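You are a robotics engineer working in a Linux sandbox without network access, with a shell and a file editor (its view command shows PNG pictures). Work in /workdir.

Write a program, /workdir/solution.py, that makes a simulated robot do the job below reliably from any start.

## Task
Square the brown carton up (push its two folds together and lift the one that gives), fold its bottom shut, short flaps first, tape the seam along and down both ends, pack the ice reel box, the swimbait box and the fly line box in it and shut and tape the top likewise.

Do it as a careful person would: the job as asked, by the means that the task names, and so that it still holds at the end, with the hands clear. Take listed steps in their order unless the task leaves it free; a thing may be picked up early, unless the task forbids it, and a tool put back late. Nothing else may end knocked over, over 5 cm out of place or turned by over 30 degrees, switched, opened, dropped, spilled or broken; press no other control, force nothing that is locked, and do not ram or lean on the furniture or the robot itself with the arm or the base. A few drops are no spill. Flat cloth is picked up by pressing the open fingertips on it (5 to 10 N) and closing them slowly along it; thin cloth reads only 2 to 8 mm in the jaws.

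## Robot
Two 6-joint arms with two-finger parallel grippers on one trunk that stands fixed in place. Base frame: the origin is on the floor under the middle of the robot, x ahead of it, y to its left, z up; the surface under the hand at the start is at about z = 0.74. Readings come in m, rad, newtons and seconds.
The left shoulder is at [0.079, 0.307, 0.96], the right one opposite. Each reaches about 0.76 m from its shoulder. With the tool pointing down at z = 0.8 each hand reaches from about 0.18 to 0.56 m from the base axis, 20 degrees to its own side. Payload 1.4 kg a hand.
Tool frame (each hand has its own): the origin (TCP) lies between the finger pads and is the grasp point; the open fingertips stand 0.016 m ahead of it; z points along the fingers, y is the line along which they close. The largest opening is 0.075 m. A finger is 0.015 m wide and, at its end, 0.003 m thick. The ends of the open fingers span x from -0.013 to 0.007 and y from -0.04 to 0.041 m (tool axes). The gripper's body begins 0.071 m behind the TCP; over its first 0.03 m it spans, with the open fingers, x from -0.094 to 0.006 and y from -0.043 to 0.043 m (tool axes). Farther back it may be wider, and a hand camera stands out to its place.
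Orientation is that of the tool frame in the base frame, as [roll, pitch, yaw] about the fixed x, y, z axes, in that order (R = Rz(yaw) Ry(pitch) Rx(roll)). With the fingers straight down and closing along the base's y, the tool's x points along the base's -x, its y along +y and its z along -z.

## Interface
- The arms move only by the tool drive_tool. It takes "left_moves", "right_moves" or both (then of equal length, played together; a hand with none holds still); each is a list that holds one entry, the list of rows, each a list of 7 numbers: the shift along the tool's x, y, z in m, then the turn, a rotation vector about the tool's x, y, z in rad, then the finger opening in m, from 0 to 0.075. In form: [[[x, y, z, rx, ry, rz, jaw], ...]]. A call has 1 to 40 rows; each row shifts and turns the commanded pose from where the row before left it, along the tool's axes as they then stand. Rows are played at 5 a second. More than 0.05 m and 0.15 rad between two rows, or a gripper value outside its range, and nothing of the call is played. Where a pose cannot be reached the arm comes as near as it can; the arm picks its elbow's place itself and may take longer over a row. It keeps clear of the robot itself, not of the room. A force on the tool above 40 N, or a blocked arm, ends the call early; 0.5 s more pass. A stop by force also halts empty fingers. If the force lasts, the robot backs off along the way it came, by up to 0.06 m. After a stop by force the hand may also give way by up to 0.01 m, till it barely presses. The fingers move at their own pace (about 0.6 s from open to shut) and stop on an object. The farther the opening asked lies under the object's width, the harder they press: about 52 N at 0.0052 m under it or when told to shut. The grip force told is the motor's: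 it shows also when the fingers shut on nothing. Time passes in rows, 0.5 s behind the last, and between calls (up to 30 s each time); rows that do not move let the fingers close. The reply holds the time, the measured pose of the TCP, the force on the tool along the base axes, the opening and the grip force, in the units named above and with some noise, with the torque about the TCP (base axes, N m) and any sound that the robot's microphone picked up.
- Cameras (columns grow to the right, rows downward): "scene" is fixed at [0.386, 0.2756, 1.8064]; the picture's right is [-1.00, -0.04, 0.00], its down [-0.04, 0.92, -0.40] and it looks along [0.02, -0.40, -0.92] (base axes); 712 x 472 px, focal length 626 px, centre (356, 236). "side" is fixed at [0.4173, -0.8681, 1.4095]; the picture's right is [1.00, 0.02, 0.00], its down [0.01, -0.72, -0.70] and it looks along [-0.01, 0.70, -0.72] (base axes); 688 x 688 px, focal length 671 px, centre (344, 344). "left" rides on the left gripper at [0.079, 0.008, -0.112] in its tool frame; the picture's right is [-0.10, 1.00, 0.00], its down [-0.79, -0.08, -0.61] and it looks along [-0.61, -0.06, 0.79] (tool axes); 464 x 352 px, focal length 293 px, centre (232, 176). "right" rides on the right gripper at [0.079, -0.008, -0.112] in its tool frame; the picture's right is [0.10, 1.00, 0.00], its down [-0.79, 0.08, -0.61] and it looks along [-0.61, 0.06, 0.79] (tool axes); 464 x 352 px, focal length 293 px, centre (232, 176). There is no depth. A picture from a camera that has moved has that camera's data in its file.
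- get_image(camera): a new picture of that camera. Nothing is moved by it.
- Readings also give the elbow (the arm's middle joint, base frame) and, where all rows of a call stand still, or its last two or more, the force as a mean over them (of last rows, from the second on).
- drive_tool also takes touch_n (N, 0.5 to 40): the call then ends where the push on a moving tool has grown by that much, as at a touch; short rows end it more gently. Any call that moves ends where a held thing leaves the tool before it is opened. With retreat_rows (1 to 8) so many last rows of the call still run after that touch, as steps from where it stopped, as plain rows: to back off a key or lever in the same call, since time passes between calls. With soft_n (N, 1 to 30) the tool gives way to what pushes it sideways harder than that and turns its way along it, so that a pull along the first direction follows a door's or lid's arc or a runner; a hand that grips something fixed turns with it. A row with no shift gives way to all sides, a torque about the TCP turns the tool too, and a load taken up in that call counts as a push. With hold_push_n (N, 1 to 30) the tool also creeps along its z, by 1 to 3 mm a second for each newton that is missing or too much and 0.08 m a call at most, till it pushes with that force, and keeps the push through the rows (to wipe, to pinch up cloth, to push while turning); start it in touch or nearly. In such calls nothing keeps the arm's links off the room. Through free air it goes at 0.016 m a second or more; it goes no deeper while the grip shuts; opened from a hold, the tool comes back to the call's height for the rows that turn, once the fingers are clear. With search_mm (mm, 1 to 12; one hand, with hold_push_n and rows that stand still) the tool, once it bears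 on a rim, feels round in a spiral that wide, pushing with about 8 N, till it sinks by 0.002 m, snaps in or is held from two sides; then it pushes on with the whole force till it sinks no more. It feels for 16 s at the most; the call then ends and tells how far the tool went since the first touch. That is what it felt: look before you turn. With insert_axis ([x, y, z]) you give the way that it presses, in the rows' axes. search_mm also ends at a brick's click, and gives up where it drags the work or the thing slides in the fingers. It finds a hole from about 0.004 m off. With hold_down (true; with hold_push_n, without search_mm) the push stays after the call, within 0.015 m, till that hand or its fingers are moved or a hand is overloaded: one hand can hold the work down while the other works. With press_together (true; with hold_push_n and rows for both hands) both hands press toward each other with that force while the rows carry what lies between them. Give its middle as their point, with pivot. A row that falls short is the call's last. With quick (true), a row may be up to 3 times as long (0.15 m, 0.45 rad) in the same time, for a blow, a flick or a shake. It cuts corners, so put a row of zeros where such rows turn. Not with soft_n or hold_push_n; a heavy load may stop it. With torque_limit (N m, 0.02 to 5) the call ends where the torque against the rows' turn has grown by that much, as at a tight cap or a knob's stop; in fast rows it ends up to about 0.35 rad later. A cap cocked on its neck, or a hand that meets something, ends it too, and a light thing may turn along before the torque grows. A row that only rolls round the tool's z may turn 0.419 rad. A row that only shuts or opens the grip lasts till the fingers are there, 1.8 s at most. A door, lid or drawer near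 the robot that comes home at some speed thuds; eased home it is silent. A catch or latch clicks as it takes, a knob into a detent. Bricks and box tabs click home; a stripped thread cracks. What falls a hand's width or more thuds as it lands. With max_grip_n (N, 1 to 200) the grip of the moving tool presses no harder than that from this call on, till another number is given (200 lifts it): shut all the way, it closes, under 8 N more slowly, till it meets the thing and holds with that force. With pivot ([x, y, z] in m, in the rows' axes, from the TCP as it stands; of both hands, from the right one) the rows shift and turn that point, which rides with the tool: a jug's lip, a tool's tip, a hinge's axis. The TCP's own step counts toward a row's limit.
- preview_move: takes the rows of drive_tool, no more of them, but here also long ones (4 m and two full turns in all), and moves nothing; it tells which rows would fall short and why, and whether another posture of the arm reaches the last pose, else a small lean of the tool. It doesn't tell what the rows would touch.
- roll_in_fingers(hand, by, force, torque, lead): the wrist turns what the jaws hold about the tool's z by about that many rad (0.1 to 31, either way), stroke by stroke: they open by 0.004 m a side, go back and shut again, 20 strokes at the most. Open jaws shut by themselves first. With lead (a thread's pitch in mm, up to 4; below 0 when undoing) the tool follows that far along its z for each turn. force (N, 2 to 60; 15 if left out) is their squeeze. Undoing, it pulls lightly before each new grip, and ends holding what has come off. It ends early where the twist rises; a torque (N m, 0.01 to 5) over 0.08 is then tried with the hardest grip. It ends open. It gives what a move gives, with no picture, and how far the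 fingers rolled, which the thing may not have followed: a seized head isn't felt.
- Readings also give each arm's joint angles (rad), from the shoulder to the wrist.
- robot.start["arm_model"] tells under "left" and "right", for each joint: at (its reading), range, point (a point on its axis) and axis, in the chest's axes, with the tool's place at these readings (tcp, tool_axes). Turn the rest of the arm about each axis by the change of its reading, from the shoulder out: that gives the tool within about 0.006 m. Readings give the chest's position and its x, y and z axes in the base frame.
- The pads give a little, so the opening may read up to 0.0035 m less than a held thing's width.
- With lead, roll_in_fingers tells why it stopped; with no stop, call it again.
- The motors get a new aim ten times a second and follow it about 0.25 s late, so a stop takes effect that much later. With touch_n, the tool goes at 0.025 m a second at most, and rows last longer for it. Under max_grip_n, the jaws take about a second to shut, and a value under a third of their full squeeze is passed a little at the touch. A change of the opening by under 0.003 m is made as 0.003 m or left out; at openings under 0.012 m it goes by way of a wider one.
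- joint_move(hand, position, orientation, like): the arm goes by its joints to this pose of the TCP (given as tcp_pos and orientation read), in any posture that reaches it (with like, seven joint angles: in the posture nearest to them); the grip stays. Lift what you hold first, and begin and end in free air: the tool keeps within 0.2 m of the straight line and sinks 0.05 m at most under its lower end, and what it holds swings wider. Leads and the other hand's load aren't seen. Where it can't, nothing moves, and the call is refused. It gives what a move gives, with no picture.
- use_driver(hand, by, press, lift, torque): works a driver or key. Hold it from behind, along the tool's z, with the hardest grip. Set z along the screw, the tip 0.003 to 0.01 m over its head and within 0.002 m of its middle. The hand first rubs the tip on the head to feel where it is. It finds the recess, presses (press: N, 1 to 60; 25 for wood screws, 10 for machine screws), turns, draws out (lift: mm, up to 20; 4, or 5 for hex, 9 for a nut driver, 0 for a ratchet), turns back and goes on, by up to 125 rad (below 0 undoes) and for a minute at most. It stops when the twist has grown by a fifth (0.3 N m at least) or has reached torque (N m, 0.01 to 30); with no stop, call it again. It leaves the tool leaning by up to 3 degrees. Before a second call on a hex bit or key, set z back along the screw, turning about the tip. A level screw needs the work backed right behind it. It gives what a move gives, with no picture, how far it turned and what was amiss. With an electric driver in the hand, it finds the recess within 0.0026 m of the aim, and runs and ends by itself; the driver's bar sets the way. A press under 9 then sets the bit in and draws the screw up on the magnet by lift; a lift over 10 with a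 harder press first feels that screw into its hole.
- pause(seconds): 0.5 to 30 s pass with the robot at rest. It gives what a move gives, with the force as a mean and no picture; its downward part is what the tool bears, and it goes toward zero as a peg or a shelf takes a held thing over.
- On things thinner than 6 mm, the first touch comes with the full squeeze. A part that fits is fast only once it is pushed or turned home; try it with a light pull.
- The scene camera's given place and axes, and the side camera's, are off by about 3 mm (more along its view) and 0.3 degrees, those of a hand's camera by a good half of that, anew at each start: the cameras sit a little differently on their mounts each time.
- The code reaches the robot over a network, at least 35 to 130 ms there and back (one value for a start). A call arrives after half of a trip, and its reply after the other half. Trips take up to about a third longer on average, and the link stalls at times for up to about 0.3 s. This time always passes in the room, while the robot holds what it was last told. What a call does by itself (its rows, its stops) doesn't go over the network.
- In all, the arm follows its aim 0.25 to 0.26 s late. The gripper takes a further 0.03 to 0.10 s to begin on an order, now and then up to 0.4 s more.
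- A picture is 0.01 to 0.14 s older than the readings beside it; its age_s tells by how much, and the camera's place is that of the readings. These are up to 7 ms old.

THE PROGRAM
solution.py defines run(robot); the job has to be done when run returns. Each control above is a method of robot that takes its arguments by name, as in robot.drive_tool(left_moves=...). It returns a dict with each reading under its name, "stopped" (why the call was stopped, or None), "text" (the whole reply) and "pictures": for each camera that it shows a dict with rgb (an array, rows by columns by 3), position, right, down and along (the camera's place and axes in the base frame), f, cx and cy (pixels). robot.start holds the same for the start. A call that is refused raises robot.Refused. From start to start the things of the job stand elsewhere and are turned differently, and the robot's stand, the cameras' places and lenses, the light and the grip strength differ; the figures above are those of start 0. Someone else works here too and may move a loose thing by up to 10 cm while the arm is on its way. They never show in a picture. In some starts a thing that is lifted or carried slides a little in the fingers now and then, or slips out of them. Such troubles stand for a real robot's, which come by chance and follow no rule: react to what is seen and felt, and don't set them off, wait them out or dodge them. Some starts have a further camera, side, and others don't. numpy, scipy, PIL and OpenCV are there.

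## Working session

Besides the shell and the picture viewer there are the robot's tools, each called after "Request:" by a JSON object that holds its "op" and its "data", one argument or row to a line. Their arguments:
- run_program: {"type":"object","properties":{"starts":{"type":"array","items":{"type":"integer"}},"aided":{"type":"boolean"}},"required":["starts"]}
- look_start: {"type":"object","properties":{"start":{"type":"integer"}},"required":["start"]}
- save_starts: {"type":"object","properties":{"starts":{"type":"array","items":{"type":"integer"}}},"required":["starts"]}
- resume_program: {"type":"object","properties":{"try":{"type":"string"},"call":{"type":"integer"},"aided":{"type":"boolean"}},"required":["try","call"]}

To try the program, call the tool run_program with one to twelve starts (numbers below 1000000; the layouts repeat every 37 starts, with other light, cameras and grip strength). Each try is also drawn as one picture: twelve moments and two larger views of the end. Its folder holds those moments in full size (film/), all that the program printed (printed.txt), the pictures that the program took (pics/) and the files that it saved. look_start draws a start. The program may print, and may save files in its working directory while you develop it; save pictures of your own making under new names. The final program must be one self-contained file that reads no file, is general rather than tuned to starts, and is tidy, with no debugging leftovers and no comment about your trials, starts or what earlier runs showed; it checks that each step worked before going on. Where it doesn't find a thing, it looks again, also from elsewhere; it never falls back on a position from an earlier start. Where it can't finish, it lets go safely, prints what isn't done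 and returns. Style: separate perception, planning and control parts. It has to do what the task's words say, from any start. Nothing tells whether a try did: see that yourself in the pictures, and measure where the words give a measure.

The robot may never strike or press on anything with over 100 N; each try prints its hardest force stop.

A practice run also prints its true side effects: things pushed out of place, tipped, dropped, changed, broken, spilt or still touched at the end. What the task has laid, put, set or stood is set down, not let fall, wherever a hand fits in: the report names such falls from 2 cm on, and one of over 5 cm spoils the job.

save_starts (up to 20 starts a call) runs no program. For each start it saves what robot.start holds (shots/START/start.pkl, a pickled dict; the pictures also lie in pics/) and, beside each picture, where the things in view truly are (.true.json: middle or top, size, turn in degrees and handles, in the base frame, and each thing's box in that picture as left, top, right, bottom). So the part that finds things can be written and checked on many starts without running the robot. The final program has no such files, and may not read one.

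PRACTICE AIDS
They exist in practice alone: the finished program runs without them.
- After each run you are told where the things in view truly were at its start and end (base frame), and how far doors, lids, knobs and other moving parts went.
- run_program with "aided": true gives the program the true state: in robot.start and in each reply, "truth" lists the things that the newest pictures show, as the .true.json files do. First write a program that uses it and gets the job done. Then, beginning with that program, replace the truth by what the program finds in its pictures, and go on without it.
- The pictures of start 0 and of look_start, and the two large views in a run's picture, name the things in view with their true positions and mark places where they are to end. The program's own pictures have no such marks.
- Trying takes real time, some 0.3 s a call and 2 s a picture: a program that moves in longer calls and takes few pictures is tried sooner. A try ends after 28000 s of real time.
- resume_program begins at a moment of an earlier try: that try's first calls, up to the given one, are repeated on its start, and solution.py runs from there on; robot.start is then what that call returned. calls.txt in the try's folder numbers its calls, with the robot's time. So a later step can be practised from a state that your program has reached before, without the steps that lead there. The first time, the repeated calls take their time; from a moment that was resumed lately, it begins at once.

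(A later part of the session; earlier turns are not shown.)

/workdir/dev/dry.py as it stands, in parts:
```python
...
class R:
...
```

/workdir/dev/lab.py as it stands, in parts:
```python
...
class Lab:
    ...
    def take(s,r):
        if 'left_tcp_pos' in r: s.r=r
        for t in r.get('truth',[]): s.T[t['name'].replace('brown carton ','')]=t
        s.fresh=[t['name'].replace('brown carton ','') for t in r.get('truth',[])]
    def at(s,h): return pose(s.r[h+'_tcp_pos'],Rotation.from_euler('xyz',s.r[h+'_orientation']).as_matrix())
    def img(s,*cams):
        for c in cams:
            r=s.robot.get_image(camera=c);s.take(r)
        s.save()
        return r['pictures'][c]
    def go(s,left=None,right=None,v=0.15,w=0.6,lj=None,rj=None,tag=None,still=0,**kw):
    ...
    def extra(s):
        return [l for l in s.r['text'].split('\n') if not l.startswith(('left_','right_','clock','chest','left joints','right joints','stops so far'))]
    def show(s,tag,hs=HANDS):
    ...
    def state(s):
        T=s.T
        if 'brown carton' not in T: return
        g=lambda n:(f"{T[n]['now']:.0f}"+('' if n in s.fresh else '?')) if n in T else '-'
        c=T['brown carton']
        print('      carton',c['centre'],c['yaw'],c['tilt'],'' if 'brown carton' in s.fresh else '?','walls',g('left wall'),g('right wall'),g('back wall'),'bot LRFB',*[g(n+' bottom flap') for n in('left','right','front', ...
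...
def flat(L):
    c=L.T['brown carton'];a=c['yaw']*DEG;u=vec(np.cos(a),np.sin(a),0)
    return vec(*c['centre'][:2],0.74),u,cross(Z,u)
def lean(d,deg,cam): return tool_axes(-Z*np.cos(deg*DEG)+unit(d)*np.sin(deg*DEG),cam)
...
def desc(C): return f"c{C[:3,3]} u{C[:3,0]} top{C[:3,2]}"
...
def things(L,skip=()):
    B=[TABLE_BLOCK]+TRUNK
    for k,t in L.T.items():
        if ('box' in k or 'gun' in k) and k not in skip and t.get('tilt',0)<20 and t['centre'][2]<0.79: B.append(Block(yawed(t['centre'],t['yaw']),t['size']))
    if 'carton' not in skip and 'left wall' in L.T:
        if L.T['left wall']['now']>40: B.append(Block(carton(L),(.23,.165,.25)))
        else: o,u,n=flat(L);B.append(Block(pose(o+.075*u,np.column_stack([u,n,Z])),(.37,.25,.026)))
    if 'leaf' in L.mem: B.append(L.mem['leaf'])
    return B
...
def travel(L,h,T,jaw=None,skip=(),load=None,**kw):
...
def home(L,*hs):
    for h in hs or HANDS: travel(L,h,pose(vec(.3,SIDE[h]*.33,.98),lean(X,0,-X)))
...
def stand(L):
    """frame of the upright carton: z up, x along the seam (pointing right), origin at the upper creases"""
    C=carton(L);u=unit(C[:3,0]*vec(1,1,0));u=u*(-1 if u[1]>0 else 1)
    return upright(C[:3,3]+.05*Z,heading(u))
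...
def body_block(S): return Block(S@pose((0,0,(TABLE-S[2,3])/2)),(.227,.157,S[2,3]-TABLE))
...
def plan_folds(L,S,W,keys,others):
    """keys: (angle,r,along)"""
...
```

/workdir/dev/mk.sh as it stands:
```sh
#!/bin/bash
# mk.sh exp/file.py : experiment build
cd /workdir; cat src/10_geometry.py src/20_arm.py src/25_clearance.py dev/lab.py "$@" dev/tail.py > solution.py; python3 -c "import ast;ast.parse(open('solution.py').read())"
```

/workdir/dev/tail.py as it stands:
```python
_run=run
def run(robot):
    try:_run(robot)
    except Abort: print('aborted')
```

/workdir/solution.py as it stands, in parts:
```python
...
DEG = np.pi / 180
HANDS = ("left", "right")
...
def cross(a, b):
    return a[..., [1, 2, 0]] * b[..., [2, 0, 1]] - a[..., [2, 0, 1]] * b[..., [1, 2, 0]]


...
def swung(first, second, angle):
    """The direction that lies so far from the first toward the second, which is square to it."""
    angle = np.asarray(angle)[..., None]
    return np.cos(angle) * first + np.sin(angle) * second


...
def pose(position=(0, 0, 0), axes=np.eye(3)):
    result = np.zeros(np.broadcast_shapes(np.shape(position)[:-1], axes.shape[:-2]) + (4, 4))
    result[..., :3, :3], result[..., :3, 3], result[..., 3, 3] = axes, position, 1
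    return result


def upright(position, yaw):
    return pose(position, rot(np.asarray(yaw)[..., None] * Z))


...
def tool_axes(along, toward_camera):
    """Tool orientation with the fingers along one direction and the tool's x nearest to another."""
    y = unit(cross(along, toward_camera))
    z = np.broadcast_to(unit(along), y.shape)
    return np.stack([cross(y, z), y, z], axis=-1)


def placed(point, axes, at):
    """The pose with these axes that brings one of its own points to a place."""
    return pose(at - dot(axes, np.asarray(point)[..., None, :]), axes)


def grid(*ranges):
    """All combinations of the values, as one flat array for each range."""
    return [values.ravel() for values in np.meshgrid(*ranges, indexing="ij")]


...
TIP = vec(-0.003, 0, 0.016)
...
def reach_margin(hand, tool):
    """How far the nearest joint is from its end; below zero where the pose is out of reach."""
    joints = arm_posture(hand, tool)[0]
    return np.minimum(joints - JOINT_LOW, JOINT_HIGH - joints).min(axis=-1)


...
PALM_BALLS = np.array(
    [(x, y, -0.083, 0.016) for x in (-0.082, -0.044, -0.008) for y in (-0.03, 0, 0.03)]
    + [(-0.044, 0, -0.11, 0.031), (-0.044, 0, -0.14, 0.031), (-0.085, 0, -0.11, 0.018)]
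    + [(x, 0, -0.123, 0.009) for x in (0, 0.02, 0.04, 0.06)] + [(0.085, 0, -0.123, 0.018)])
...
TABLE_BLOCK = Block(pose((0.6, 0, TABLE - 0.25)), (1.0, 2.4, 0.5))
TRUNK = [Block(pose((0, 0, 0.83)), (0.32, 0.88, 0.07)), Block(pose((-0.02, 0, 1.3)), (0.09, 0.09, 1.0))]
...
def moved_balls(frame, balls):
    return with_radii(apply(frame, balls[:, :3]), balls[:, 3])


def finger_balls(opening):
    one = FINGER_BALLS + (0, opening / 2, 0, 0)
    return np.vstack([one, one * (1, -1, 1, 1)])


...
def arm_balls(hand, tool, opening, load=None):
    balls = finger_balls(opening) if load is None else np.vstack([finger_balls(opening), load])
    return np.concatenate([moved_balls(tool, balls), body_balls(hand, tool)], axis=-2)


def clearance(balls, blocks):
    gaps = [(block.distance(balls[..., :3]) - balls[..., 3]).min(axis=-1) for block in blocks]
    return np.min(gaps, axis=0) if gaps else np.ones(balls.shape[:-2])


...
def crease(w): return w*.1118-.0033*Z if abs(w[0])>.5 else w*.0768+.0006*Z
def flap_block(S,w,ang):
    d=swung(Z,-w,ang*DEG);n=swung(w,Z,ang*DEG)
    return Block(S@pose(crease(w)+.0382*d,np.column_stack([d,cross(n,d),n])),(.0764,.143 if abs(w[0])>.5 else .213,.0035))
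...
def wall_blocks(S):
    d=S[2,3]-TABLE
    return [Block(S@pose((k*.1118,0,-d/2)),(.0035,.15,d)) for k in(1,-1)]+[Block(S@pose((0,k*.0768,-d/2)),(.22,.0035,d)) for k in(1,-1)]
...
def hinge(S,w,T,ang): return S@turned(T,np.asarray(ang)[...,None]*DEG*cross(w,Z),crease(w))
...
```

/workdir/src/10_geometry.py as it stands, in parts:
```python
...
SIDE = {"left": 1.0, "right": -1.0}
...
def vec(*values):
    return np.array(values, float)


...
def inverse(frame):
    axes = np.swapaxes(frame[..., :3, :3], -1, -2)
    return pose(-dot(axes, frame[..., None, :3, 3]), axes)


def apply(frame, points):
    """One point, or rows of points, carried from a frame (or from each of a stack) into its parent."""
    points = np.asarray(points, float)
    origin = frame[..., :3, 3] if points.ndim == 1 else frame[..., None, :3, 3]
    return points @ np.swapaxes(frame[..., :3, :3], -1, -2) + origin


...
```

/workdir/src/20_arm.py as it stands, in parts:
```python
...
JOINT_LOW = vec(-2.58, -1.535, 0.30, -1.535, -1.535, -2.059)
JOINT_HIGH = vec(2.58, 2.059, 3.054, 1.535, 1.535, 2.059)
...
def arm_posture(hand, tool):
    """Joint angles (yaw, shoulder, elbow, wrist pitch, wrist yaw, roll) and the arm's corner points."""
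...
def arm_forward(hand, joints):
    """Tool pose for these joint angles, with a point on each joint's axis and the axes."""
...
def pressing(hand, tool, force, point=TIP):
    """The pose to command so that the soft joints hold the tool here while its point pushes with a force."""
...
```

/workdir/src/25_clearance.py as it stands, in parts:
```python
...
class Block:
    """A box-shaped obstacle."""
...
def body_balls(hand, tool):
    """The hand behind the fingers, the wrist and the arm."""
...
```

```bash
cd /workdir && cat > /tmp/p.py <<'E'
import sys;sys.path[:0]=['/workdir','/workdir/dev']
from solution import *
def study(S,w,top,others):
    a=cross(Z,w);half=.0715 if w[0] else .1065
    t,c,al,r=grid(np.arange(-90,91,10)*DEG,[-1,1],np.linspace(-1,1,7)*(half-.025),[.04,.055])
    G=placed(TIP,tool_axes(swung(-Z,a,t),c[:,None]*swung(a,Z,t)),crease(w)+r[:,None]*Z+al[:,None]*a)
    out=G@pose((0,0,-.05));B=[TABLE_BLOCK]+TRUNK+wall_blocks(S)+others;o=''
    for h in HANDS:
        T=np.array([hinge(S,w,out,0),*[hinge(S,w,G,x) for x in np.linspace(0,top,5)],hinge(S,w,out,.6*top)])
        m=reach_margin(h,T).min(0)
        cl=np.minimum(clearance(arm_balls(h,T[1:-1],.004),B).min(0),clearance(arm_balls(h,T[[0,1,3,-1]],.025),B).min(0))
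        own=clearance(moved_balls(T[1],PALM_BALLS),[flap_block(S,w,0)]);tipout=clearance(moved_balls(T[0],finger_balls(0)),[flap_block(S,w,0)])
        sc=np.minimum(m,40*np.min([cl,own,tipout+.005],0));i=sc.argmax()
        o+=f' {h[0]} {sc[i]:5.2f} m{m[i]:5.2f} cl{cl[i]*1000:3.0f} t{t[i]/DEG:4.0f} c{c[i]:2} al{al[i]*1000:4.0f} r{r[i]*1000:.0f} |'
    return o
for z in(.916,.845):
 for x,y,yaw in((.404,-.05,-68),(.36,0,-90),(.42,0,-90)):
    S=upright((x,y,z),yaw*DEG);sh=[flap_block(S,w,90) for w in(X,-X)];print(x,y,z,yaw)
    for top in (65,):
        print('  far 1st ',study(S,Y,top,sh+[flap_block(S,-Y,0)]));print('  near 2nd',study(S,-Y,top,sh+[flap_block(S,Y,40)]))
        print('  near 1st',study(S,-Y,top,sh+[flap_block(S,Y,0)]));print('  far 2nd ',study(S,Y,top,sh+[flap_block(S,-Y,40)]))
        lo=[flap_block(S,w,0) for w in(Y,-Y)]
        print('  short R ',study(S,X,top,lo+[flap_block(S,-X,0)]));print('  short L ',study(S,-X,top,lo+[flap_block(S,X,90)]))
E
python3 /tmp/p.py
```

```text
0.404 -0.05 0.916 -68
  far 1st   l  0.29 m 0.29 cl  9 t -70 c 1 al  81 r40 | r -0.35 m-0.35 cl -7 t  40 c 1 al   0 r40 |
  near 2nd  l  0.35 m 0.40 cl  9 t  70 c-1 al -81 r40 | r -0.58 m-0.58 cl-13 t -80 c-1 al  27 r40 |
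  near 1st  l  0.35 m 0.40 cl  9 t  70 c-1 al -81 r40 | r -0.58 m-0.58 cl-13 t -80 c-1 al  27 r40 |
  far 2nd   l  0.29 m 0.29 cl  9 t -70 c 1 al  81 r40 | r -0.43 m-0.43 cl-11 t  60 c-1 al  27 r55 |
  short R   l -0.78 m-0.78 cl-17 t  70 c 1 al  31 r40 | r -0.19 m-0.19 cl -1 t  90 c-1 al -31 r55 |
  short L   l -0.35 m-0.35 cl -9 t -80 c-1 al  15 r40 | r -0.12 m 0.24 cl -3 t -20 c 1 al  15 r40 |
0.36 0 0.916 -90
  far 1st   l  0.32 m 0.32 cl  9 t -70 c 1 al  81 r40 | r  0.32 m 0.32 cl  9 t  70 c-1 al -81 r40 |
  near 2nd  l  0.08 m 0.08 cl  6 t  70 c 1 al -81 r40 | r  0.08 m 0.08 cl  6 t -70 c-1 al  81 r40 |
  near 1st  l  0.08 m 0.08 cl  6 t  70 c 1 al -81 r40 | r  0.08 m 0.08 cl  6 t -70 c-1 al  81 r40 |
  far 2nd   l  0.32 m 0.32 cl  9 t -70 c 1 al  81 r40 | r  0.32 m 0.32 cl  9 t  70 c-1 al -81 r40 |
  short R   l -0.13 m 0.02 cl -3 t  90 c-1 al -46 r55 | r -0.13 m 0.01 cl -3 t  90 c-1 al -46 r55 |
  short L   l -0.13 m 0.02 cl -3 t -90 c 1 al  31 r55 | r -0.13 m 0.05 cl -3 t -90 c 1 al  31 r55 |
0.42 0 0.916 -90
  far 1st   l  0.31 m 0.31 cl  9 t -70 c 1 al  81 r40 | r  0.31 m 0.31 cl  9 t  70 c-1 al -81 r40 |
  near 2nd  l  0.04 m 0.04 cl  4 t  80 c-1 al -54 r40 | r  0.04 m 0.04 cl  4 t -80 c 1 al  54 r40 |
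  near 1st  l  0.04 m 0.04 cl  4 t  80 c-1 al -54 r40 | r  0.04 m 0.04 cl  4 t -80 c 1 al  54 r40 |
  far 2nd   l  0.31 m 0.31 cl  9 t -70 c 1 al  81 r40 | r  0.31 m 0.31 cl  9 t  70 c-1 al -81 r40 |
  short R   l -0.02 m 0.19 cl -1 t  90 c-1 al -31 r40 | r -0.02 m 0.02 cl -1 t  90 c-1 al -31 r40 |
  short L   l -0.02 m 0.02 cl -1 t -90 c 1 al  31 r40 | r -0.02 m 0.19 cl -1 t -90 c 1 al  31 r40 |
0.404 -0.05 0.845 -68
  far 1st   l -0.05 m-0.04 cl -1 t -70 c 1 al  54 r40 | r -0.21 m-0.14 cl -5 t  40 c 1 al   0 r55 |
  near 2nd  l  0.20 m 0.20 cl  9 t  70 c-1 al -81 r40 | r -0.50 m-0.50 cl-10 t -70 c-1 al  27 r40 |
  near 1st  l  0.23 m 0.23 cl  8 t  70 c-1 al -81 r55 | r -0.50 m-0.50 cl-10 t -70 c-1 al  27 r40 |
  far 2nd   l  0.01 m 0.04 cl  0 t -60 c 1 al  81 r40 | r -0.26 m-0.26 cl -4 t  20 c 1 al -81 r40 |
  short R   l -0.65 m-0.62 cl-16 t  60 c 1 al  31 r40 | r -0.31 m-0.12 cl -8 t  70 c-1 al -46 r40 |
  short L   l -0.44 m-0.44 cl-10 t -60 c-1 al  15 r40 | r -0.12 m 0.53 cl -3 t -20 c 1 al  15 r40 |
0.36 0 0.845 -90
  far 1st   l  0.22 m 0.24 cl  6 t -70 c-1 al  81 r40 | r  0.22 m 0.24 cl  6 t  70 c 1 al -81 r40 |
  near 2nd  l  0.17 m 0.17 cl  9 t  70 c-1 al -81 r40 | r  0.17 m 0.17 cl  9 t -70 c 1 al  81 r40 |
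  near 1st  l  0.17 m 0.17 cl  9 t  70 c-1 al -81 r40 | r  0.17 m 0.17 cl  9 t -70 c 1 al  81 r40 |
  far 2nd   l  0.22 m 0.24 cl  6 t -70 c-1 al  81 r40 | r  0.22 m 0.24 cl  6 t  70 c 1 al -81 r40 |
  short R   l -0.16 m-0.16 cl -4 t  10 c 1 al  46 r40 | r -0.30 m-0.21 cl -8 t  40 c 1 al -31 r40 |
  short L   l -0.30 m-0.21 cl -8 t -40 c-1 al  31 r40 | r -0.12 m 0.18 cl -3 t -20 c 1 al  15 r40 |
0.42 0 0.845 -90
  far 1st   l  0.31 m 0.31 cl 13 t -60 c-1 al  81 r55 | r  0.31 m 0.31 cl 13 t  60 c 1 al -81 r55 |
  near 2nd  l  0.08 m 0.08 cl  6 t  70 c 1 al -81 r40 | r  0.08 m 0.08 cl  6 t -70 c-1 al  81 r40 |
  near 1st  l  0.08 m 0.08 cl  6 t  70 c 1 al -81 r40 | r  0.08 m 0.08 cl  6 t -70 c-1 al  81 r40 |
  far 2nd   l  0.31 m 0.31 cl 13 t -60 c-1 al  81 r55 | r  0.31 m 0.31 cl 13 t  60 c 1 al -81 r55 |
  short R   l -0.19 m-0.02 cl -5 t  50 c 1 al -46 r40 | r -0.34 m 0.16 cl -8 t  80 c-1 al -46 r40 |
  short L   l -0.34 m 0.16 cl -8 t -80 c 1 al  46 r40 | r -0.19 m-0.02 cl -5 t -50 c-1 al  46 r40 |
```

```bash
cd /workdir && cat >> dev/lab.py <<'E'
def hold_pose(L,h,S,x,others=()):
    """open fingertips across the seam"""
    t,c=grid(np.arange(-70,71,5)*DEG,[-1,1]);R=tool_axes(swung(-Z,X,t),c[:,None]*swung(X,Z,t))
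    low=np.where(R[:,2,0]>0,-.013,.007);pt=np.column_stack([low,0*low,0*low+.016])
    P=lambda z,k=slice(None):S@placed(pt[k],R[k],vec(x,0,z))
    T=np.array([P(z) for z in(.075,.04,.003)]);B=things(L,('carton',))+list(others)
    m=np.minimum(reach_margin(h,T).min(0),20*clearance(body_balls(h,T[-1]),B+[body_block(S)]));return m,t,c,P
E
cat > exp/f9.py <<'E'
def run(robot):
    L=Lab(robot);L.img('side');S=stand(L);print(desc(S));W={'left':Y,'right':-Y}
    P=plan_folds(L,S,W,[(0,.066,0),(30,.056,0),(60,.05,0),(78,.048,0)],[flap_block(S,w,90) for w in(X,-X)])
    for h in HANDS: travel(L,h,P(h,0,.025),0.0)
    Q=lambda h,a:pressing(h,P(h,a),-min(a/10,1)*5*S[:3,:3]@swung(W[h],Z,a*DEG))
    for a0,a1 in((0,15),(15,30),(30,45),(45,60),(60,78)):
        L.go(**{h:[Q(h,a) for a in np.linspace(a0,a1,4)] for h in HANDS},v=.05,still=3);print(a1,L.r['left_contact_force'],L.r['right_contact_force']);L.state()
        if np.linalg.norm(L.r['left_contact_force'])>14:break
    L.img('side');L.take(robot.pause(seconds=4));L.state()
    L.go(**{h:[P(h,a) for a in(60,30)]+[P(h,30,.03)] for h in HANDS},v=.06);home(L);L.img('side');L.state();S=stand(L) if L.r['clock'] else S
    m,t,c,P=hold_pose(L,'left',S,-.07);m=m-9*(t<25*DEG);i=m.argmax();print(m[i],t[i]/DEG,c[i])
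    travel(L,'left',P(.09,i),.075)
    for z in(.04,.02,.003):L.go(left=P(z,i),v=.05,still=3,tag=f'z{z}')
    L.go(left=pressing('left',P(.003,i),-18*Z),v=.05,still=3,tag='hold');L.img('side','scene','left')
E
dev/mk.sh exp/f9.py;python3 dev/dry.py 027 16 | grep -v '^[0-9]* \['
```

```text
state 318.1 29
c[ 0.404 -0.051  0.916] u[ 0.378 -0.926  0.   ] top[0. 0. 1.]
pair  0.42 0.054 0.42 0.53
[array([ 60., 280., 270.]), array([ 50.,  20., 180.])]
0.9663113278602147 50.0 -1
```

Request:
{"op": "resume_program", "data": {
  "try": "027_start5",
  "call": 179,
  "aided": true
}}

```text
start 5: the program ran to its end; ended at 364 s after 22 calls; force stops 0; side effects: order carton is still touched; order carton left bottom is still touched; order carton front bottom is still touched; picture: runs/028_start5/film.png
truly, at the start (base frame, m): brown carton middle [0.411, -0.037, 0.742], turned -76.0 degrees; ice reel box middle [0.404, 0.22, 0.76], turned -75.0 degrees; brown carton inside top [0.367, -0.048, 0.818], turned -76.0 degrees; swimbait box middle [0.392, 0.356, 0.755], turned 152.0 degrees; fly line box middle [0.561, 0.262, 0.757], turned 23.0 degrees; brown carton left bottom flap middle [0.32, -0.024, 0.748], turned to 0.0 degrees (shut 90.0, open 0.0); brown carton front bottom flap middle [0.325, -0.059, 0.742], turned to 0.0 degrees (shut 90.0, open 0.0); brown carton left wall middle [0.402, -0.003, 0.748], turned to 2.0 degrees (shut 90.0, open 0.0); brown carton back bottom flap middle [0.362, -0.205, 0.751], turned to 0.0 degrees (shut 90.0, open 0.0); brown carton left top flap middle [0.484, 0.018, 0.748], turned to 0.0 degrees (shut 90.0, open 0.0); brown carton back wall middle [0.448, -0.183, 0.751], turned to 178.0 degrees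 (shut 90.0, open 0.0); brown carton right bottom flap middle [0.374, -0.238, 0.744], turned to -0.0 degrees (shut 90.0, open 0.0); brown carton front top flap middle [0.497, -0.015, 0.742], turned to 0.0 degrees (shut 90.0, open 0.0); brown carton right wall middle [0.456, -0.217, 0.744], turned to 2.0 degrees (shut 90.0, open 0.0); brown carton back top flap middle [0.534, -0.161, 0.751], turned to 0.0 degrees (shut 90.0, open 0.0); brown carton right top flap middle [0.539, -0.196, 0.744], turned to -0.0 degrees (shut 90.0, open 0.0)
truly, at the end (base frame, m): brown carton middle [0.335, -0.067, 0.866], turned -70.0 degrees; ice reel box middle [0.404, 0.22, 0.76], turned -75.0 degrees; brown carton inside top [0.407, -0.041, 0.911], turned -70.0 degrees; swimbait box middle [0.392, 0.356, 0.755], turned 152.0 degrees; fly line box middle [0.561, 0.262, 0.757], turned 23.0 degrees; brown carton left bottom flap middle [0.382, 0.025, 0.912], turned to 91.1 degrees (shut 90.0, open 0.0); brown carton front bottom flap middle [0.358, -0.059, 0.947], turned to 38.6 degrees (shut 90.0, open 0.0); brown carton left wall middle [0.37, 0.061, 0.866], turned to 87.4 degrees (shut 90.0, open 0.0); brown carton back bottom flap middle [0.471, -0.024, 0.954], turned to 16.6 degrees (shut 90.0, open 0.0); brown carton back wall middle [0.482, -0.021, 0.867], turned to 92.6 degrees (shut 90.0, open 0.0); brown carton left top flap middle [0.37, 0.061, 0.782], turned to 0.8 degrees (shut 90.0, open 0.0); brown carton right bottom flap middle [0.435, -0.113, 0.914], turned to 89.3 degrees (shut 90.0, open 0.0); brown carton front top flap middle [0.334, -0.068, 0.778], turned to -1.7 degrees (shut 90.0, open 0.0); brown carton right wall middle [0.447, -0.149, 0.866], turned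 to 87.4 degrees (shut 90.0, open 0.0); brown carton back top flap middle [0.48, -0.021, 0.778], turned to 2.1 degrees (shut 90.0, open 0.0); brown carton right top flap middle [0.447, -0.149, 0.782], turned to 0.1 degrees (shut 90.0, open 0.0)
truly, parts that move: brown carton left bottom flap turns from 90 (shut) to 0 (open) degrees: 0 at the start, 0 to 149.5 on the way, 91.1 at the end; brown carton front bottom flap turns from 90 (shut) to 0 (open) degrees: 0 at the start, -1.4 to 69.1 on the way, 38.6 at the end; brown carton left wall turns from 90 (shut) to 0 (open) degrees: 2 at the start, 2 to 88 on the way, 87.4 at the end; brown carton back bottom flap turns from 90 (shut) to 0 (open) degrees: 0 at the start, -1.4 to 34.2 on the way, 16.6 at the end; brown carton left top flap turns from 90 (shut) to 0 (open) degrees: 0 at the start, 0 to 0.8 on the way, 0.8 at the end; brown carton back wall turns from 90 (shut) to 0 (open) degrees: 178 at the start, 92 to 178 on the way, 92.6 at the end; brown carton right bottom flap turns from 90 (shut) to 0 (open) degrees: -0 at the start, -0 to 104.5 on the way, 89.3 at the end; brown carton front top flap turns from 90 (shut) to 0 (open) degrees: 0 at the start, -1.7 to 4.4 on the way, -1.7 at the end
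c[ 0.404 -0.051  0.916] u[ 0.378 -0.926  0.   ] top[0. 0. 1.]
pair  0.42 0.054 0.42 0.53
[array([ 60., 280., 270.]), array([ 50.,  20., 180.])]
15 [4.3, 2.1, 1.6] [-4.2, -1.3, 1.5]
      carton [0.33, -0.078, 0.866] -67.0 90  walls 87 87 93 bot LRFB 90 89 12 10 top 1 0 1 1
30 [4.1, 3.7, 3.2] [-5.9, -2.7, 2.5]
      carton [0.33, -0.078, 0.866] -67.0 90  walls 87 87 93 bot LRFB 90 89 25 16 top 1 0 1 1
45 [6.5, 2.4, 5.8] [-5.4, -2.2, 4.4]
      carton [0.329, -0.078, 0.866] -67.0 90  walls 87 87 93 bot LRFB 90 89 40 22 top 1 0 2 0
60 [6.7, 2.5, 6.6] [-4.9, -2.6, 4.4]
      carton [0.325, -0.08, 0.866] -67.0 90  walls 87 87 93 bot LRFB 90 89 56 27 top 1 0 4 -2
78 [-0.3, 6.6, 16.4] [-0.7, 0.5, 6.2]
      carton [0.325, -0.08, 0.866] -68.0 90  walls 87 87 93 bot LRFB 90 89 69 32 top 1 0 4 -3
      carton [0.325, -0.08, 0.866] -68.0 90  walls 87 87 93 bot LRFB 90? 89 69 34 top 1 0 4 -3
      carton [0.32, -0.081, 0.866] -67.0 90  walls 88 88 92 bot LRFB 90 89 38 17 top 1 0 2 -1?
0.9655954698520812 45.0 -1
z0.04 t=357.4 | l p[0.36  0.016 0.974] e[-1.5 -0.7  1.2] 0.4d F[-1.0, 0.1, 0.7] g0.0747
      carton [0.321, -0.081, 0.866] -67.0 90  walls 88 88 92 bot LRFB 90 89 40 17 top 1 0? 1 -1
z0.02 t=359.2 | l p[0.36  0.011 0.957] e[-1.5 -5.2  4.3] 1.5d F[0.2, 0.2, 2.3] g0.0747
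      carton [0.323, -0.08, 0.866] -67.0 90  walls 88 88 92 bot LRFB 90 89 49 17 top 1 0 -0 1
z0.003 t=360.9 | l p[0.36  0.007 0.944] e[-1.6 -9.1  8.8] 3.1d F[-1.7, -0.7, 5.5] g0.0747
      carton [0.324, -0.08, 0.866] -67.0 90  walls 88 88 92 bot LRFB 90 89 57 17 top 1 0 -1 2
hold t=363.3 | l p[0.346 0.022 0.925] e[ 13.5 -25.5  21.8] 8.5d F[0.7, 0.1, 13.4] g0.0747
      carton [0.335, -0.067, 0.866] -70.0 90  walls 87 87 93 bot LRFB 91 89 39 17 top 1 0 -2 2
```

```bash
cd /workdir && cat > exp/c1.py <<'E'
def run(robot):
    L=Lab(robot);L.img('side','scene');o,u,n=flat(L);rng=np.random.default_rng(int(o[0]*1000))
    L.mem['leaf']=Block(pose((o[0]+.33,0,.87)),(.25,.6,.27))
    C=np.array([o+a*u+b*n for a in(-.11,.075,.26) for b in(-.127,0,.127)]);data=[]
    def snap(h,tag):
        r=robot.get_image(camera=h);L.take(r);data.append(dict(hand=h,tag=tag,pic=r['pictures'][h],tool=L.at(h),cmd=L.cmd[h],q=r[h+'_joint angles'] if h+'_joint angles' in r else None,F=r[h+'_contact_force'],M=r[h+'_moment'],jaw=r[h+'_finger_gap'],truth=r.get('truth')))
    for h in HANDS:
        p=robot.start['pictures'][h];cam=inverse(L.at(h)) @ pose(p['position'],np.column_stack([p['right'],p['down'],p['along']])) if h=='left' else cams['right']
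        if h=='left':
            q=robot.start['pictures']['right'];cams={'right':inverse(L.at('right'))@pose(q['position'],np.column_stack([q['right'],q['down'],q['along']]))}
            travel(L,'right',pose(vec(.25,-.5,.98),lean(-Y,20,-X)))
        Q=rng.uniform(JOINT_LOW+.15,JOINT_HIGH-.15,(60000,6));Q[:,0]=rng.uniform(-1.2,.3,len(Q))*SIDE[h];T=arm_forward(h,Q)[0]
        k=(T[:,2,3]>.8)&(T[:,2,3]<1.05)&(T[:,0,3]>.22)&(T[:,2,2]<-.1)&(T[:,1,3]*SIDE[h]>-.22);T=T[k];Q=Q[k]
        P=apply(inverse(T@cam),C);uv=P[...,:2]/P[...,2:]*p['f']+(p['cx'],p['cy'])
        seen=((P[...,2]>.1)&(uv[...,0]>8)&(uv[...,0]<456)&(uv[...,1]>8)&(uv[...,1]<230)).sum(1)
        k=seen>=6;T=T[k];Q=Q[k];k=(clearance(arm_balls(h,T,.075),things(L))>.04)&(np.abs(arm_posture(h,T)[0]-Q).max(1)<.01);T=T[k];Q=Q[k];print(h,len(T))
        pick=[0]
        for _ in range(17): pick.append(int(np.min([np.linalg.norm((Q-Q[i])*(2,2,2,1,1,.7),axis=1) for i in pick],0).argmax()))
        order=[pick.pop(0)]
        while pick: order.append(min(pick,key=lambda i:np.abs(Q[i]-Q[order[-1]]).max()));pick.remove(order[-1])
        for j,i in enumerate(order):
            try: travel(L,h,T[i],.075,still=2)
            except SystemExit: continue
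            snap(h,'a')
            if j%5==2:
                for s in(1,-1):
                    L.go(**{h:[arm_forward(h,Q[i]+s*vec(.04,.04,.04,.1,.1,.1))[0],T[i]]},still=2);snap(h,'b%d'%s)
        travel(L,h,pose(vec(.25,SIDE[h]*.5,.98),lean(Y*SIDE[h],20,-X)))
    fixed={c:robot.get_image(camera=c)['pictures'][c] for c in('scene','side')}
    pickle.dump(dict(data=data,fixed=fixed,T=L.T,start={k:v for k,v in robot.start.items() if k!='pictures'}),open('cal.pkl','wb'));print(list(robot.start))
E
dev/mk.sh exp/c1.py
```

```text
(no output)
```

Request:
{"op": "run_program", "data": {
  "starts": [5,11],
  "aided": true
}}

```text
start 5: the program crashed; ended at 3 s after 3 calls; force stops 0; side effects: none; picture: runs/029_start5/film.png
truly, at the start (base frame, m): brown carton middle [0.411, -0.037, 0.742], turned -76.0 degrees; ice reel box middle [0.404, 0.22, 0.76], turned -75.0 degrees; brown carton inside top [0.367, -0.048, 0.818], turned -76.0 degrees; swimbait box middle [0.392, 0.356, 0.755], turned 152.0 degrees; fly line box middle [0.561, 0.262, 0.757], turned 23.0 degrees; brown carton left bottom flap middle [0.32, -0.024, 0.748], turned to 0.0 degrees (shut 90.0, open 0.0); brown carton front bottom flap middle [0.325, -0.059, 0.742], turned to 0.0 degrees (shut 90.0, open 0.0); brown carton left wall middle [0.402, -0.003, 0.748], turned to 2.0 degrees (shut 90.0, open 0.0); brown carton back bottom flap middle [0.362, -0.205, 0.751], turned to 0.0 degrees (shut 90.0, open 0.0); brown carton left top flap middle [0.484, 0.018, 0.748], turned to 0.0 degrees (shut 90.0, open 0.0); brown carton back wall middle [0.448, -0.183, 0.751], turned to 178.0 degrees (shut 90.0, open 0.0); brown carton right bottom flap middle [0.374,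 -0.238, 0.744], turned to -0.0 degrees (shut 90.0, open 0.0); brown carton front top flap middle [0.497, -0.015, 0.742], turned to 0.0 degrees (shut 90.0, open 0.0); brown carton right wall middle [0.456, -0.217, 0.744], turned to 2.0 degrees (shut 90.0, open 0.0); brown carton back top flap middle [0.534, -0.161, 0.751], turned to 0.0 degrees (shut 90.0, open 0.0); brown carton right top flap middle [0.539, -0.196, 0.744], turned to -0.0 degrees (shut 90.0, open 0.0)
truly, at the end (base frame, m): brown carton middle [0.411, -0.037, 0.742], turned -76.0 degrees; ice reel box middle [0.404, 0.22, 0.76], turned -75.0 degrees; brown carton inside top [0.367, -0.048, 0.818], turned -76.0 degrees; swimbait box middle [0.392, 0.356, 0.755], turned 152.0 degrees; fly line box middle [0.561, 0.262, 0.757], turned 23.0 degrees; red tape gun middle [0.414, -0.396, 0.769], turned 10.0 degrees; brown carton left wall middle [0.402, -0.003, 0.748], turned to 2.0 degrees (shut 90.0, open 0.0); brown carton left top flap middle [0.484, 0.018, 0.748], turned to 0.0 degrees (shut 90.0, open 0.0); brown carton left bottom flap middle [0.32, -0.024, 0.748], turned to 0.0 degrees (shut 90.0, open 0.0); brown carton front top flap middle [0.497, -0.015, 0.742], turned to 0.0 degrees (shut 90.0, open 0.0); brown carton front bottom flap middle [0.325, -0.059, 0.742], turned to 0.0 degrees (shut 90.0, open 0.0); brown carton right bottom flap middle [0.374, -0.238, 0.744], turned to -0.0 degrees (shut 90.0, open 0.0); brown carton back bottom flap middle [0.362, -0.205, 0.751], turned to 0.0 degrees (shut 90.0, open 0.0); brown carton right wall middle [0.456, -0.217, 0.744], turned to 2.0 degrees (shut 90.0, open 0.0); brown carton back wall middle [0.448, -0.183, 0.751], turned to 178.0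 degrees (shut 90.0, open 0.0)
truly, parts that move: brown carton left bottom flap turns from 90 (shut) to 0 (open) degrees: 0 at the start, 0 to 0 on the way, 0 at the end; brown carton front bottom flap turns from 90 (shut) to 0 (open) degrees: 0 at the start, 0 to 0 on the way, 0 at the end; brown carton left wall turns from 90 (shut) to 0 (open) degrees: 2 at the start, 2 to 2 on the way, 2 at the end; brown carton back bottom flap turns from 90 (shut) to 0 (open) degrees: 0 at the start, 0 to 0 on the way, 0 at the end; brown carton left top flap turns from 90 (shut) to 0 (open) degrees: 0 at the start, 0 to 0 on the way, 0 at the end; brown carton back wall turns from 90 (shut) to 0 (open) degrees: 178 at the start, 178 to 178 on the way, 178 at the end; brown carton right bottom flap turns from 90 (shut) to 0 (open) degrees: -0 at the start, -0 to -0 on the way, -0 at the end; brown carton front top flap turns from 90 (shut) to 0 (open) degrees: 0 at the start, 0 to 0 on the way, 0 at the end
Traceback (most recent call last):
  File "solution.py", line 646, in run
    try:_run(robot)
        ~~~~^^^^^^^
  File "solution.py", line 624, in run
    travel(L,'right',pose(vec(.25,-.5,.98),lean(-Y,20,-X)))
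    ~~~~~~^^^^^^^^^^^^^^^^^^^^^^^^^^^^^^^^^^^^^^^^^^^^^^^^^
  File "solution.py", line 447, in travel
    return L.go(**{h:P},**{'v':0.22,'w':0.7,**kw})
           ~~~~^^^^^^^^^^^^^^^^^^^^^^^^^^^^^^^^^^^
  File "solution.py", line 369, in go
    s.save()
    ~~~~~~^^
  File "solution.py", line 330, in save
    s.log[s.key()]=pickle.dumps((s.cmd,s.jaw,s.T,s.mem));pickle.dump(s.log,open('lab.pkl','wb'))
                   ~~~~~~~~~~~~^^^^^^^^^^^^^^^^^^^^^^^^^
_pickle.PicklingError: Can't pickle <class '<run_path>.Block'>: import of module '<run_path>' failed

start 11: the program crashed; ended at 3 s after 3 calls; force stops 0; side effects: none; picture: runs/029_start11/film.png
truly, at the start (base frame, m): brown carton middle [0.394, -0.026, 0.742], turned -102.0 degrees; ice reel box middle [0.506, 0.219, 0.76], turned -69.0 degrees; brown carton inside top [0.35, -0.017, 0.818], turned -102.0 degrees; swimbait box middle [0.316, 0.266, 0.755], turned -179.0 degrees; fly line box middle [0.603, 0.153, 0.757], turned 104.0 degrees; brown carton back bottom flap middle [0.276, -0.154, 0.751], turned to 0.0 degrees (shut 90.0, open 0.0); brown carton back wall middle [0.363, -0.173, 0.751], turned to 178.0 degrees (shut 90.0, open 0.0); brown carton front bottom flap middle [0.307, -0.008, 0.742], turned to 0.0 degrees (shut 90.0, open 0.0); brown carton right bottom flap middle [0.273, -0.19, 0.744], turned to -0.0 degrees (shut 90.0, open 0.0); brown carton left bottom flap middle [0.318, 0.026, 0.748], turned to 0.0 degrees (shut 90.0, open 0.0); brown carton right wall middle [0.356, -0.207, 0.744], turned to 2.0 degrees (shut 90.0, open 0.0); brown carton left wall middle [0.401, 0.008, 0.748], turned to 2.0 degrees (shut 90.0, open 0.0); brown carton back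 top flap middle [0.45, -0.191, 0.751], turned to 0.0 degrees (shut 90.0, open 0.0); brown carton front top flap middle [0.481, -0.044, 0.742], turned to 0.0 degrees (shut 90.0, open 0.0); brown carton right top flap middle [0.439, -0.224, 0.744], turned to -0.0 degrees (shut 90.0, open 0.0); brown carton left top flap middle [0.484, -0.009, 0.748], turned to 0.0 degrees (shut 90.0, open 0.0)
truly, at the end (base frame, m): brown carton middle [0.394, -0.026, 0.742], turned -102.0 degrees; ice reel box middle [0.506, 0.219, 0.76], turned -69.0 degrees; brown carton inside top [0.35, -0.017, 0.818], turned -102.0 degrees; swimbait box middle [0.316, 0.266, 0.755], turned -179.0 degrees; fly line box middle [0.603, 0.153, 0.757], turned 104.0 degrees; red tape gun middle [0.414, -0.446, 0.769], turned 10.0 degrees; brown carton left bottom flap middle [0.318, 0.026, 0.748], turned to 0.0 degrees (shut 90.0, open 0.0); brown carton front bottom flap middle [0.307, -0.008, 0.742], turned to 0.0 degrees (shut 90.0, open 0.0); brown carton left wall middle [0.401, 0.008, 0.748], turned to 2.0 degrees (shut 90.0, open 0.0); brown carton left top flap middle [0.484, -0.009, 0.748], turned to 0.0 degrees (shut 90.0, open 0.0); brown carton right bottom flap middle [0.273, -0.19, 0.744], turned to -0.0 degrees (shut 90.0, open 0.0); brown carton right wall middle [0.356, -0.207, 0.744], turned to 2.0 degrees (shut 90.0, open 0.0); brown carton front top flap middle [0.481, -0.044, 0.742], turned to 0.0 degrees (shut 90.0, open 0.0); brown carton right top flap middle [0.439, -0.224, 0.744], turned to -0.0 degrees (shut 90.0, open 0.0); brown carton back bottom flap middle [0.276, -0.154, 0.751], turned to 0.0 degrees (shut 90.0, open 0.0); brown carton back wall middle [0.363,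 -0.173, 0.751], turned to 178.0 degrees (shut 90.0, open 0.0)
truly, parts that move: brown carton back bottom flap turns from 90 (shut) to 0 (open) degrees: 0 at the start, 0 to 0 on the way, 0 at the end; brown carton back wall turns from 90 (shut) to 0 (open) degrees: 178 at the start, 178 to 178 on the way, 178 at the end; brown carton front bottom flap turns from 90 (shut) to 0 (open) degrees: 0 at the start, 0 to 0 on the way, 0 at the end; brown carton right bottom flap turns from 90 (shut) to 0 (open) degrees: -0 at the start, -0 to -0 on the way, -0 at the end; brown carton left bottom flap turns from 90 (shut) to 0 (open) degrees: 0 at the start, 0 to 0 on the way, 0 at the end; brown carton right wall turns from 90 (shut) to 0 (open) degrees: 2 at the start, 2 to 2 on the way, 2 at the end; brown carton left wall turns from 90 (shut) to 0 (open) degrees: 2 at the start, 2 to 2 on the way, 2 at the end; brown carton back top flap turns from 90 (shut) to 0 (open) degrees: 0 at the start, 0 to 0 on the way, 0 at the end
Traceback (most recent call last):
  File "solution.py", line 646, in run
    try:_run(robot)
        ~~~~^^^^^^^
  File "solution.py", line 624, in run
    travel(L,'right',pose(vec(.25,-.5,.98),lean(-Y,20,-X)))
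    ~~~~~~^^^^^^^^^^^^^^^^^^^^^^^^^^^^^^^^^^^^^^^^^^^^^^^^^
  File "solution.py", line 447, in travel
    return L.go(**{h:P},**{'v':0.22,'w':0.7,**kw})
           ~~~~^^^^^^^^^^^^^^^^^^^^^^^^^^^^^^^^^^^
  File "solution.py", line 369, in go
    s.save()
    ~~~~~~^^
  File "solution.py", line 330, in save
    s.log[s.key()]=pickle.dumps((s.cmd,s.jaw,s.T,s.mem));pickle.dump(s.log,open('lab.pkl','wb'))
                   ~~~~~~~~~~~~^^^^^^^^^^^^^^^^^^^^^^^^^
_pickle.PicklingError: Can't pickle <class '<run_path>.Block'>: import of module '<run_path>' failed
```

```bash
cd /workdir && cat > dev/fake.py <<'E'
"""fake.py START : run solution.py against a perfect kinematic robot (pictures and truth frozen)"""
import sys,pickle,json,glob,runpy,os,numpy as np
from scipy.spatial.transform import Rotation as Ro
class Fake:
    class Refused(Exception):pass
    def __init__(s,k):
        s.start=pickle.load(open(f'/workdir/shots/{k}/start.pkl','rb'));T={}
        for f in glob.glob(f'/workdir/shots/{k}/pics/*.true.json'):
            for t in json.load(open(f))['things']:T[t['name']]=t
        s.start['truth']=list(T.values());s.r=dict(s.start);s.r.update(text='',stopped=None);s.n=0
    def get_image(s,camera): return dict(s.r)
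    def pause(s,seconds): return dict(s.r)
    def drive_tool(s,**kw):
        s.n+=1
        for h in('left','right'):
            if h+'_moves' not in kw:continue
            p=np.array(s.r[h+'_tcp_pos']);R=Ro.from_euler('xyz',s.r[h+'_orientation']);rows=kw[h+'_moves'][0];assert 1<=len(rows)<=40
            for r in rows:
                assert np.linalg.norm(r[:3])<=.05 and np.linalg.norm(r[3:6])<=.15 and 0<=r[6]<=.075,r
                p=p+R.apply(r[:3]);R=R*Ro.from_rotvec(r[3:6])
            s.r.update({h+'_tcp_pos':list(p),h+'_orientation':list(R.as_euler('xyz')),h+'_finger_gap':r[6]})
        s.r['clock']=round(s.r['clock']+.2*len(rows)+.5,1);return dict(s.r)
if __name__=='__main__':
    os.makedirs('/tmp/fake',exist_ok=True);os.chdir('/tmp/fake');R=Fake(int(sys.argv[1]));runpy.run_path('/workdir/solution.py')['run'](R);print('calls',R.n,'clock',R.r['clock'])
E
sed -i "s/if 'leaf' in L.mem: B.append(L.mem\['leaf'\])/if 'leaf' in L.mem: B.append(Block(*L.mem['leaf']))/" dev/lab.py; sed -i "s/L.mem\['leaf'\]=Block(/L.mem['leaf']=(/" exp/c1.py; dev/mk.sh exp/c1.py; python3 dev/fake.py 5; python3 dev/fake.py 11
```

```text
   ! ['']
left 467
   ! ['']
   ! ['']
   ! ['']
   ! ['']
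   ! ['']
   ! ['']
   ! ['']
   ! ['']
   ! ['']
   ! ['']
   ! ['']
   ! ['']
   ! ['']
   ! ['']
   ! ['']
   ! ['']
   ! ['']
   ! ['']
   ! ['']
   ! ['']
   ! ['']
   ! ['']
   ! ['']
right 204
   ! ['']
   ! ['']
   ! ['']
   ! ['']
   ! ['']
   ! ['']
   ! ['']
   ! ['']
   ! ['']
   ! ['']
   ! ['']
   ! ['']
   ! ['']
   ! ['']
   ! ['']
   ! ['']
   ! ['']
   ! ['']
   ! ['']
   ! ['']
   ! ['']
   ! ['']
   ! ['']
   ! ['']
   ! ['']
   ! ['']
['stopped', 'text', 'clock', 'left_tcp_pos', 'left_orientation', 'left_contact_force', 'left_moment', 'left_finger_gap', 'left_gripper_force', 'left_joint angles', 'left_elbow', 'right_tcp_pos', 'right_orientation', 'right_contact_force', 'right_moment', 'right_finger_gap', 'right_gripper_force', 'right_joint angles', 'right_elbow', 'chest position', 'chest axes', 'pictures', 'arm_model', 'truth']
calls 50 clock 117.6
   ! ['']
left 362
   ! ['']
   ! ['']
   ! ['']
   ! ['']
   ! ['']
   ! ['']
   ! ['']
   ! ['']
   ! ['']
   ! ['']
   ! ['']
   ! ['']
   ! ['']
   ! ['']
   ! ['']
   ! ['']
   ! ['']
   ! ['']
   ! ['']
   ! ['']
   ! ['']
   ! ['']
   ! ['']
right 155
   ! ['']
   ! ['']
   ! ['']
   ! ['']
   ! ['']
   ! ['']
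   ! ['']
   ! ['']
   ! ['']
   ! ['']
   ! ['']
   ! ['']
   ! ['']
   ! ['']
   ! ['']
   ! ['']
   ! ['']
   ! ['']
   ! ['']
   ! ['']
   ! ['']
   ! ['']
   ! ['']
   ! ['']
   ! ['']
['stopped', 'text', 'clock', 'left_tcp_pos', 'left_orientation', 'left_contact_force', 'left_moment', 'left_finger_gap', 'left_gripper_force', 'left_joint angles', 'left_elbow', 'right_tcp_pos', 'right_orientation', 'right_contact_force', 'right_moment', 'right_finger_gap', 'right_gripper_force', 'right_joint angles', 'right_elbow', 'chest position', 'chest axes', 'pictures', 'arm_model', 'truth']
calls 49 clock 117.1
```

```bash
cd /workdir && sed -i "s/if not l.startswith(('left_'/if l and not l.startswith(('left_'/" dev/lab.py && dev/mk.sh exp/c1.py
```

```text
(no output)
```

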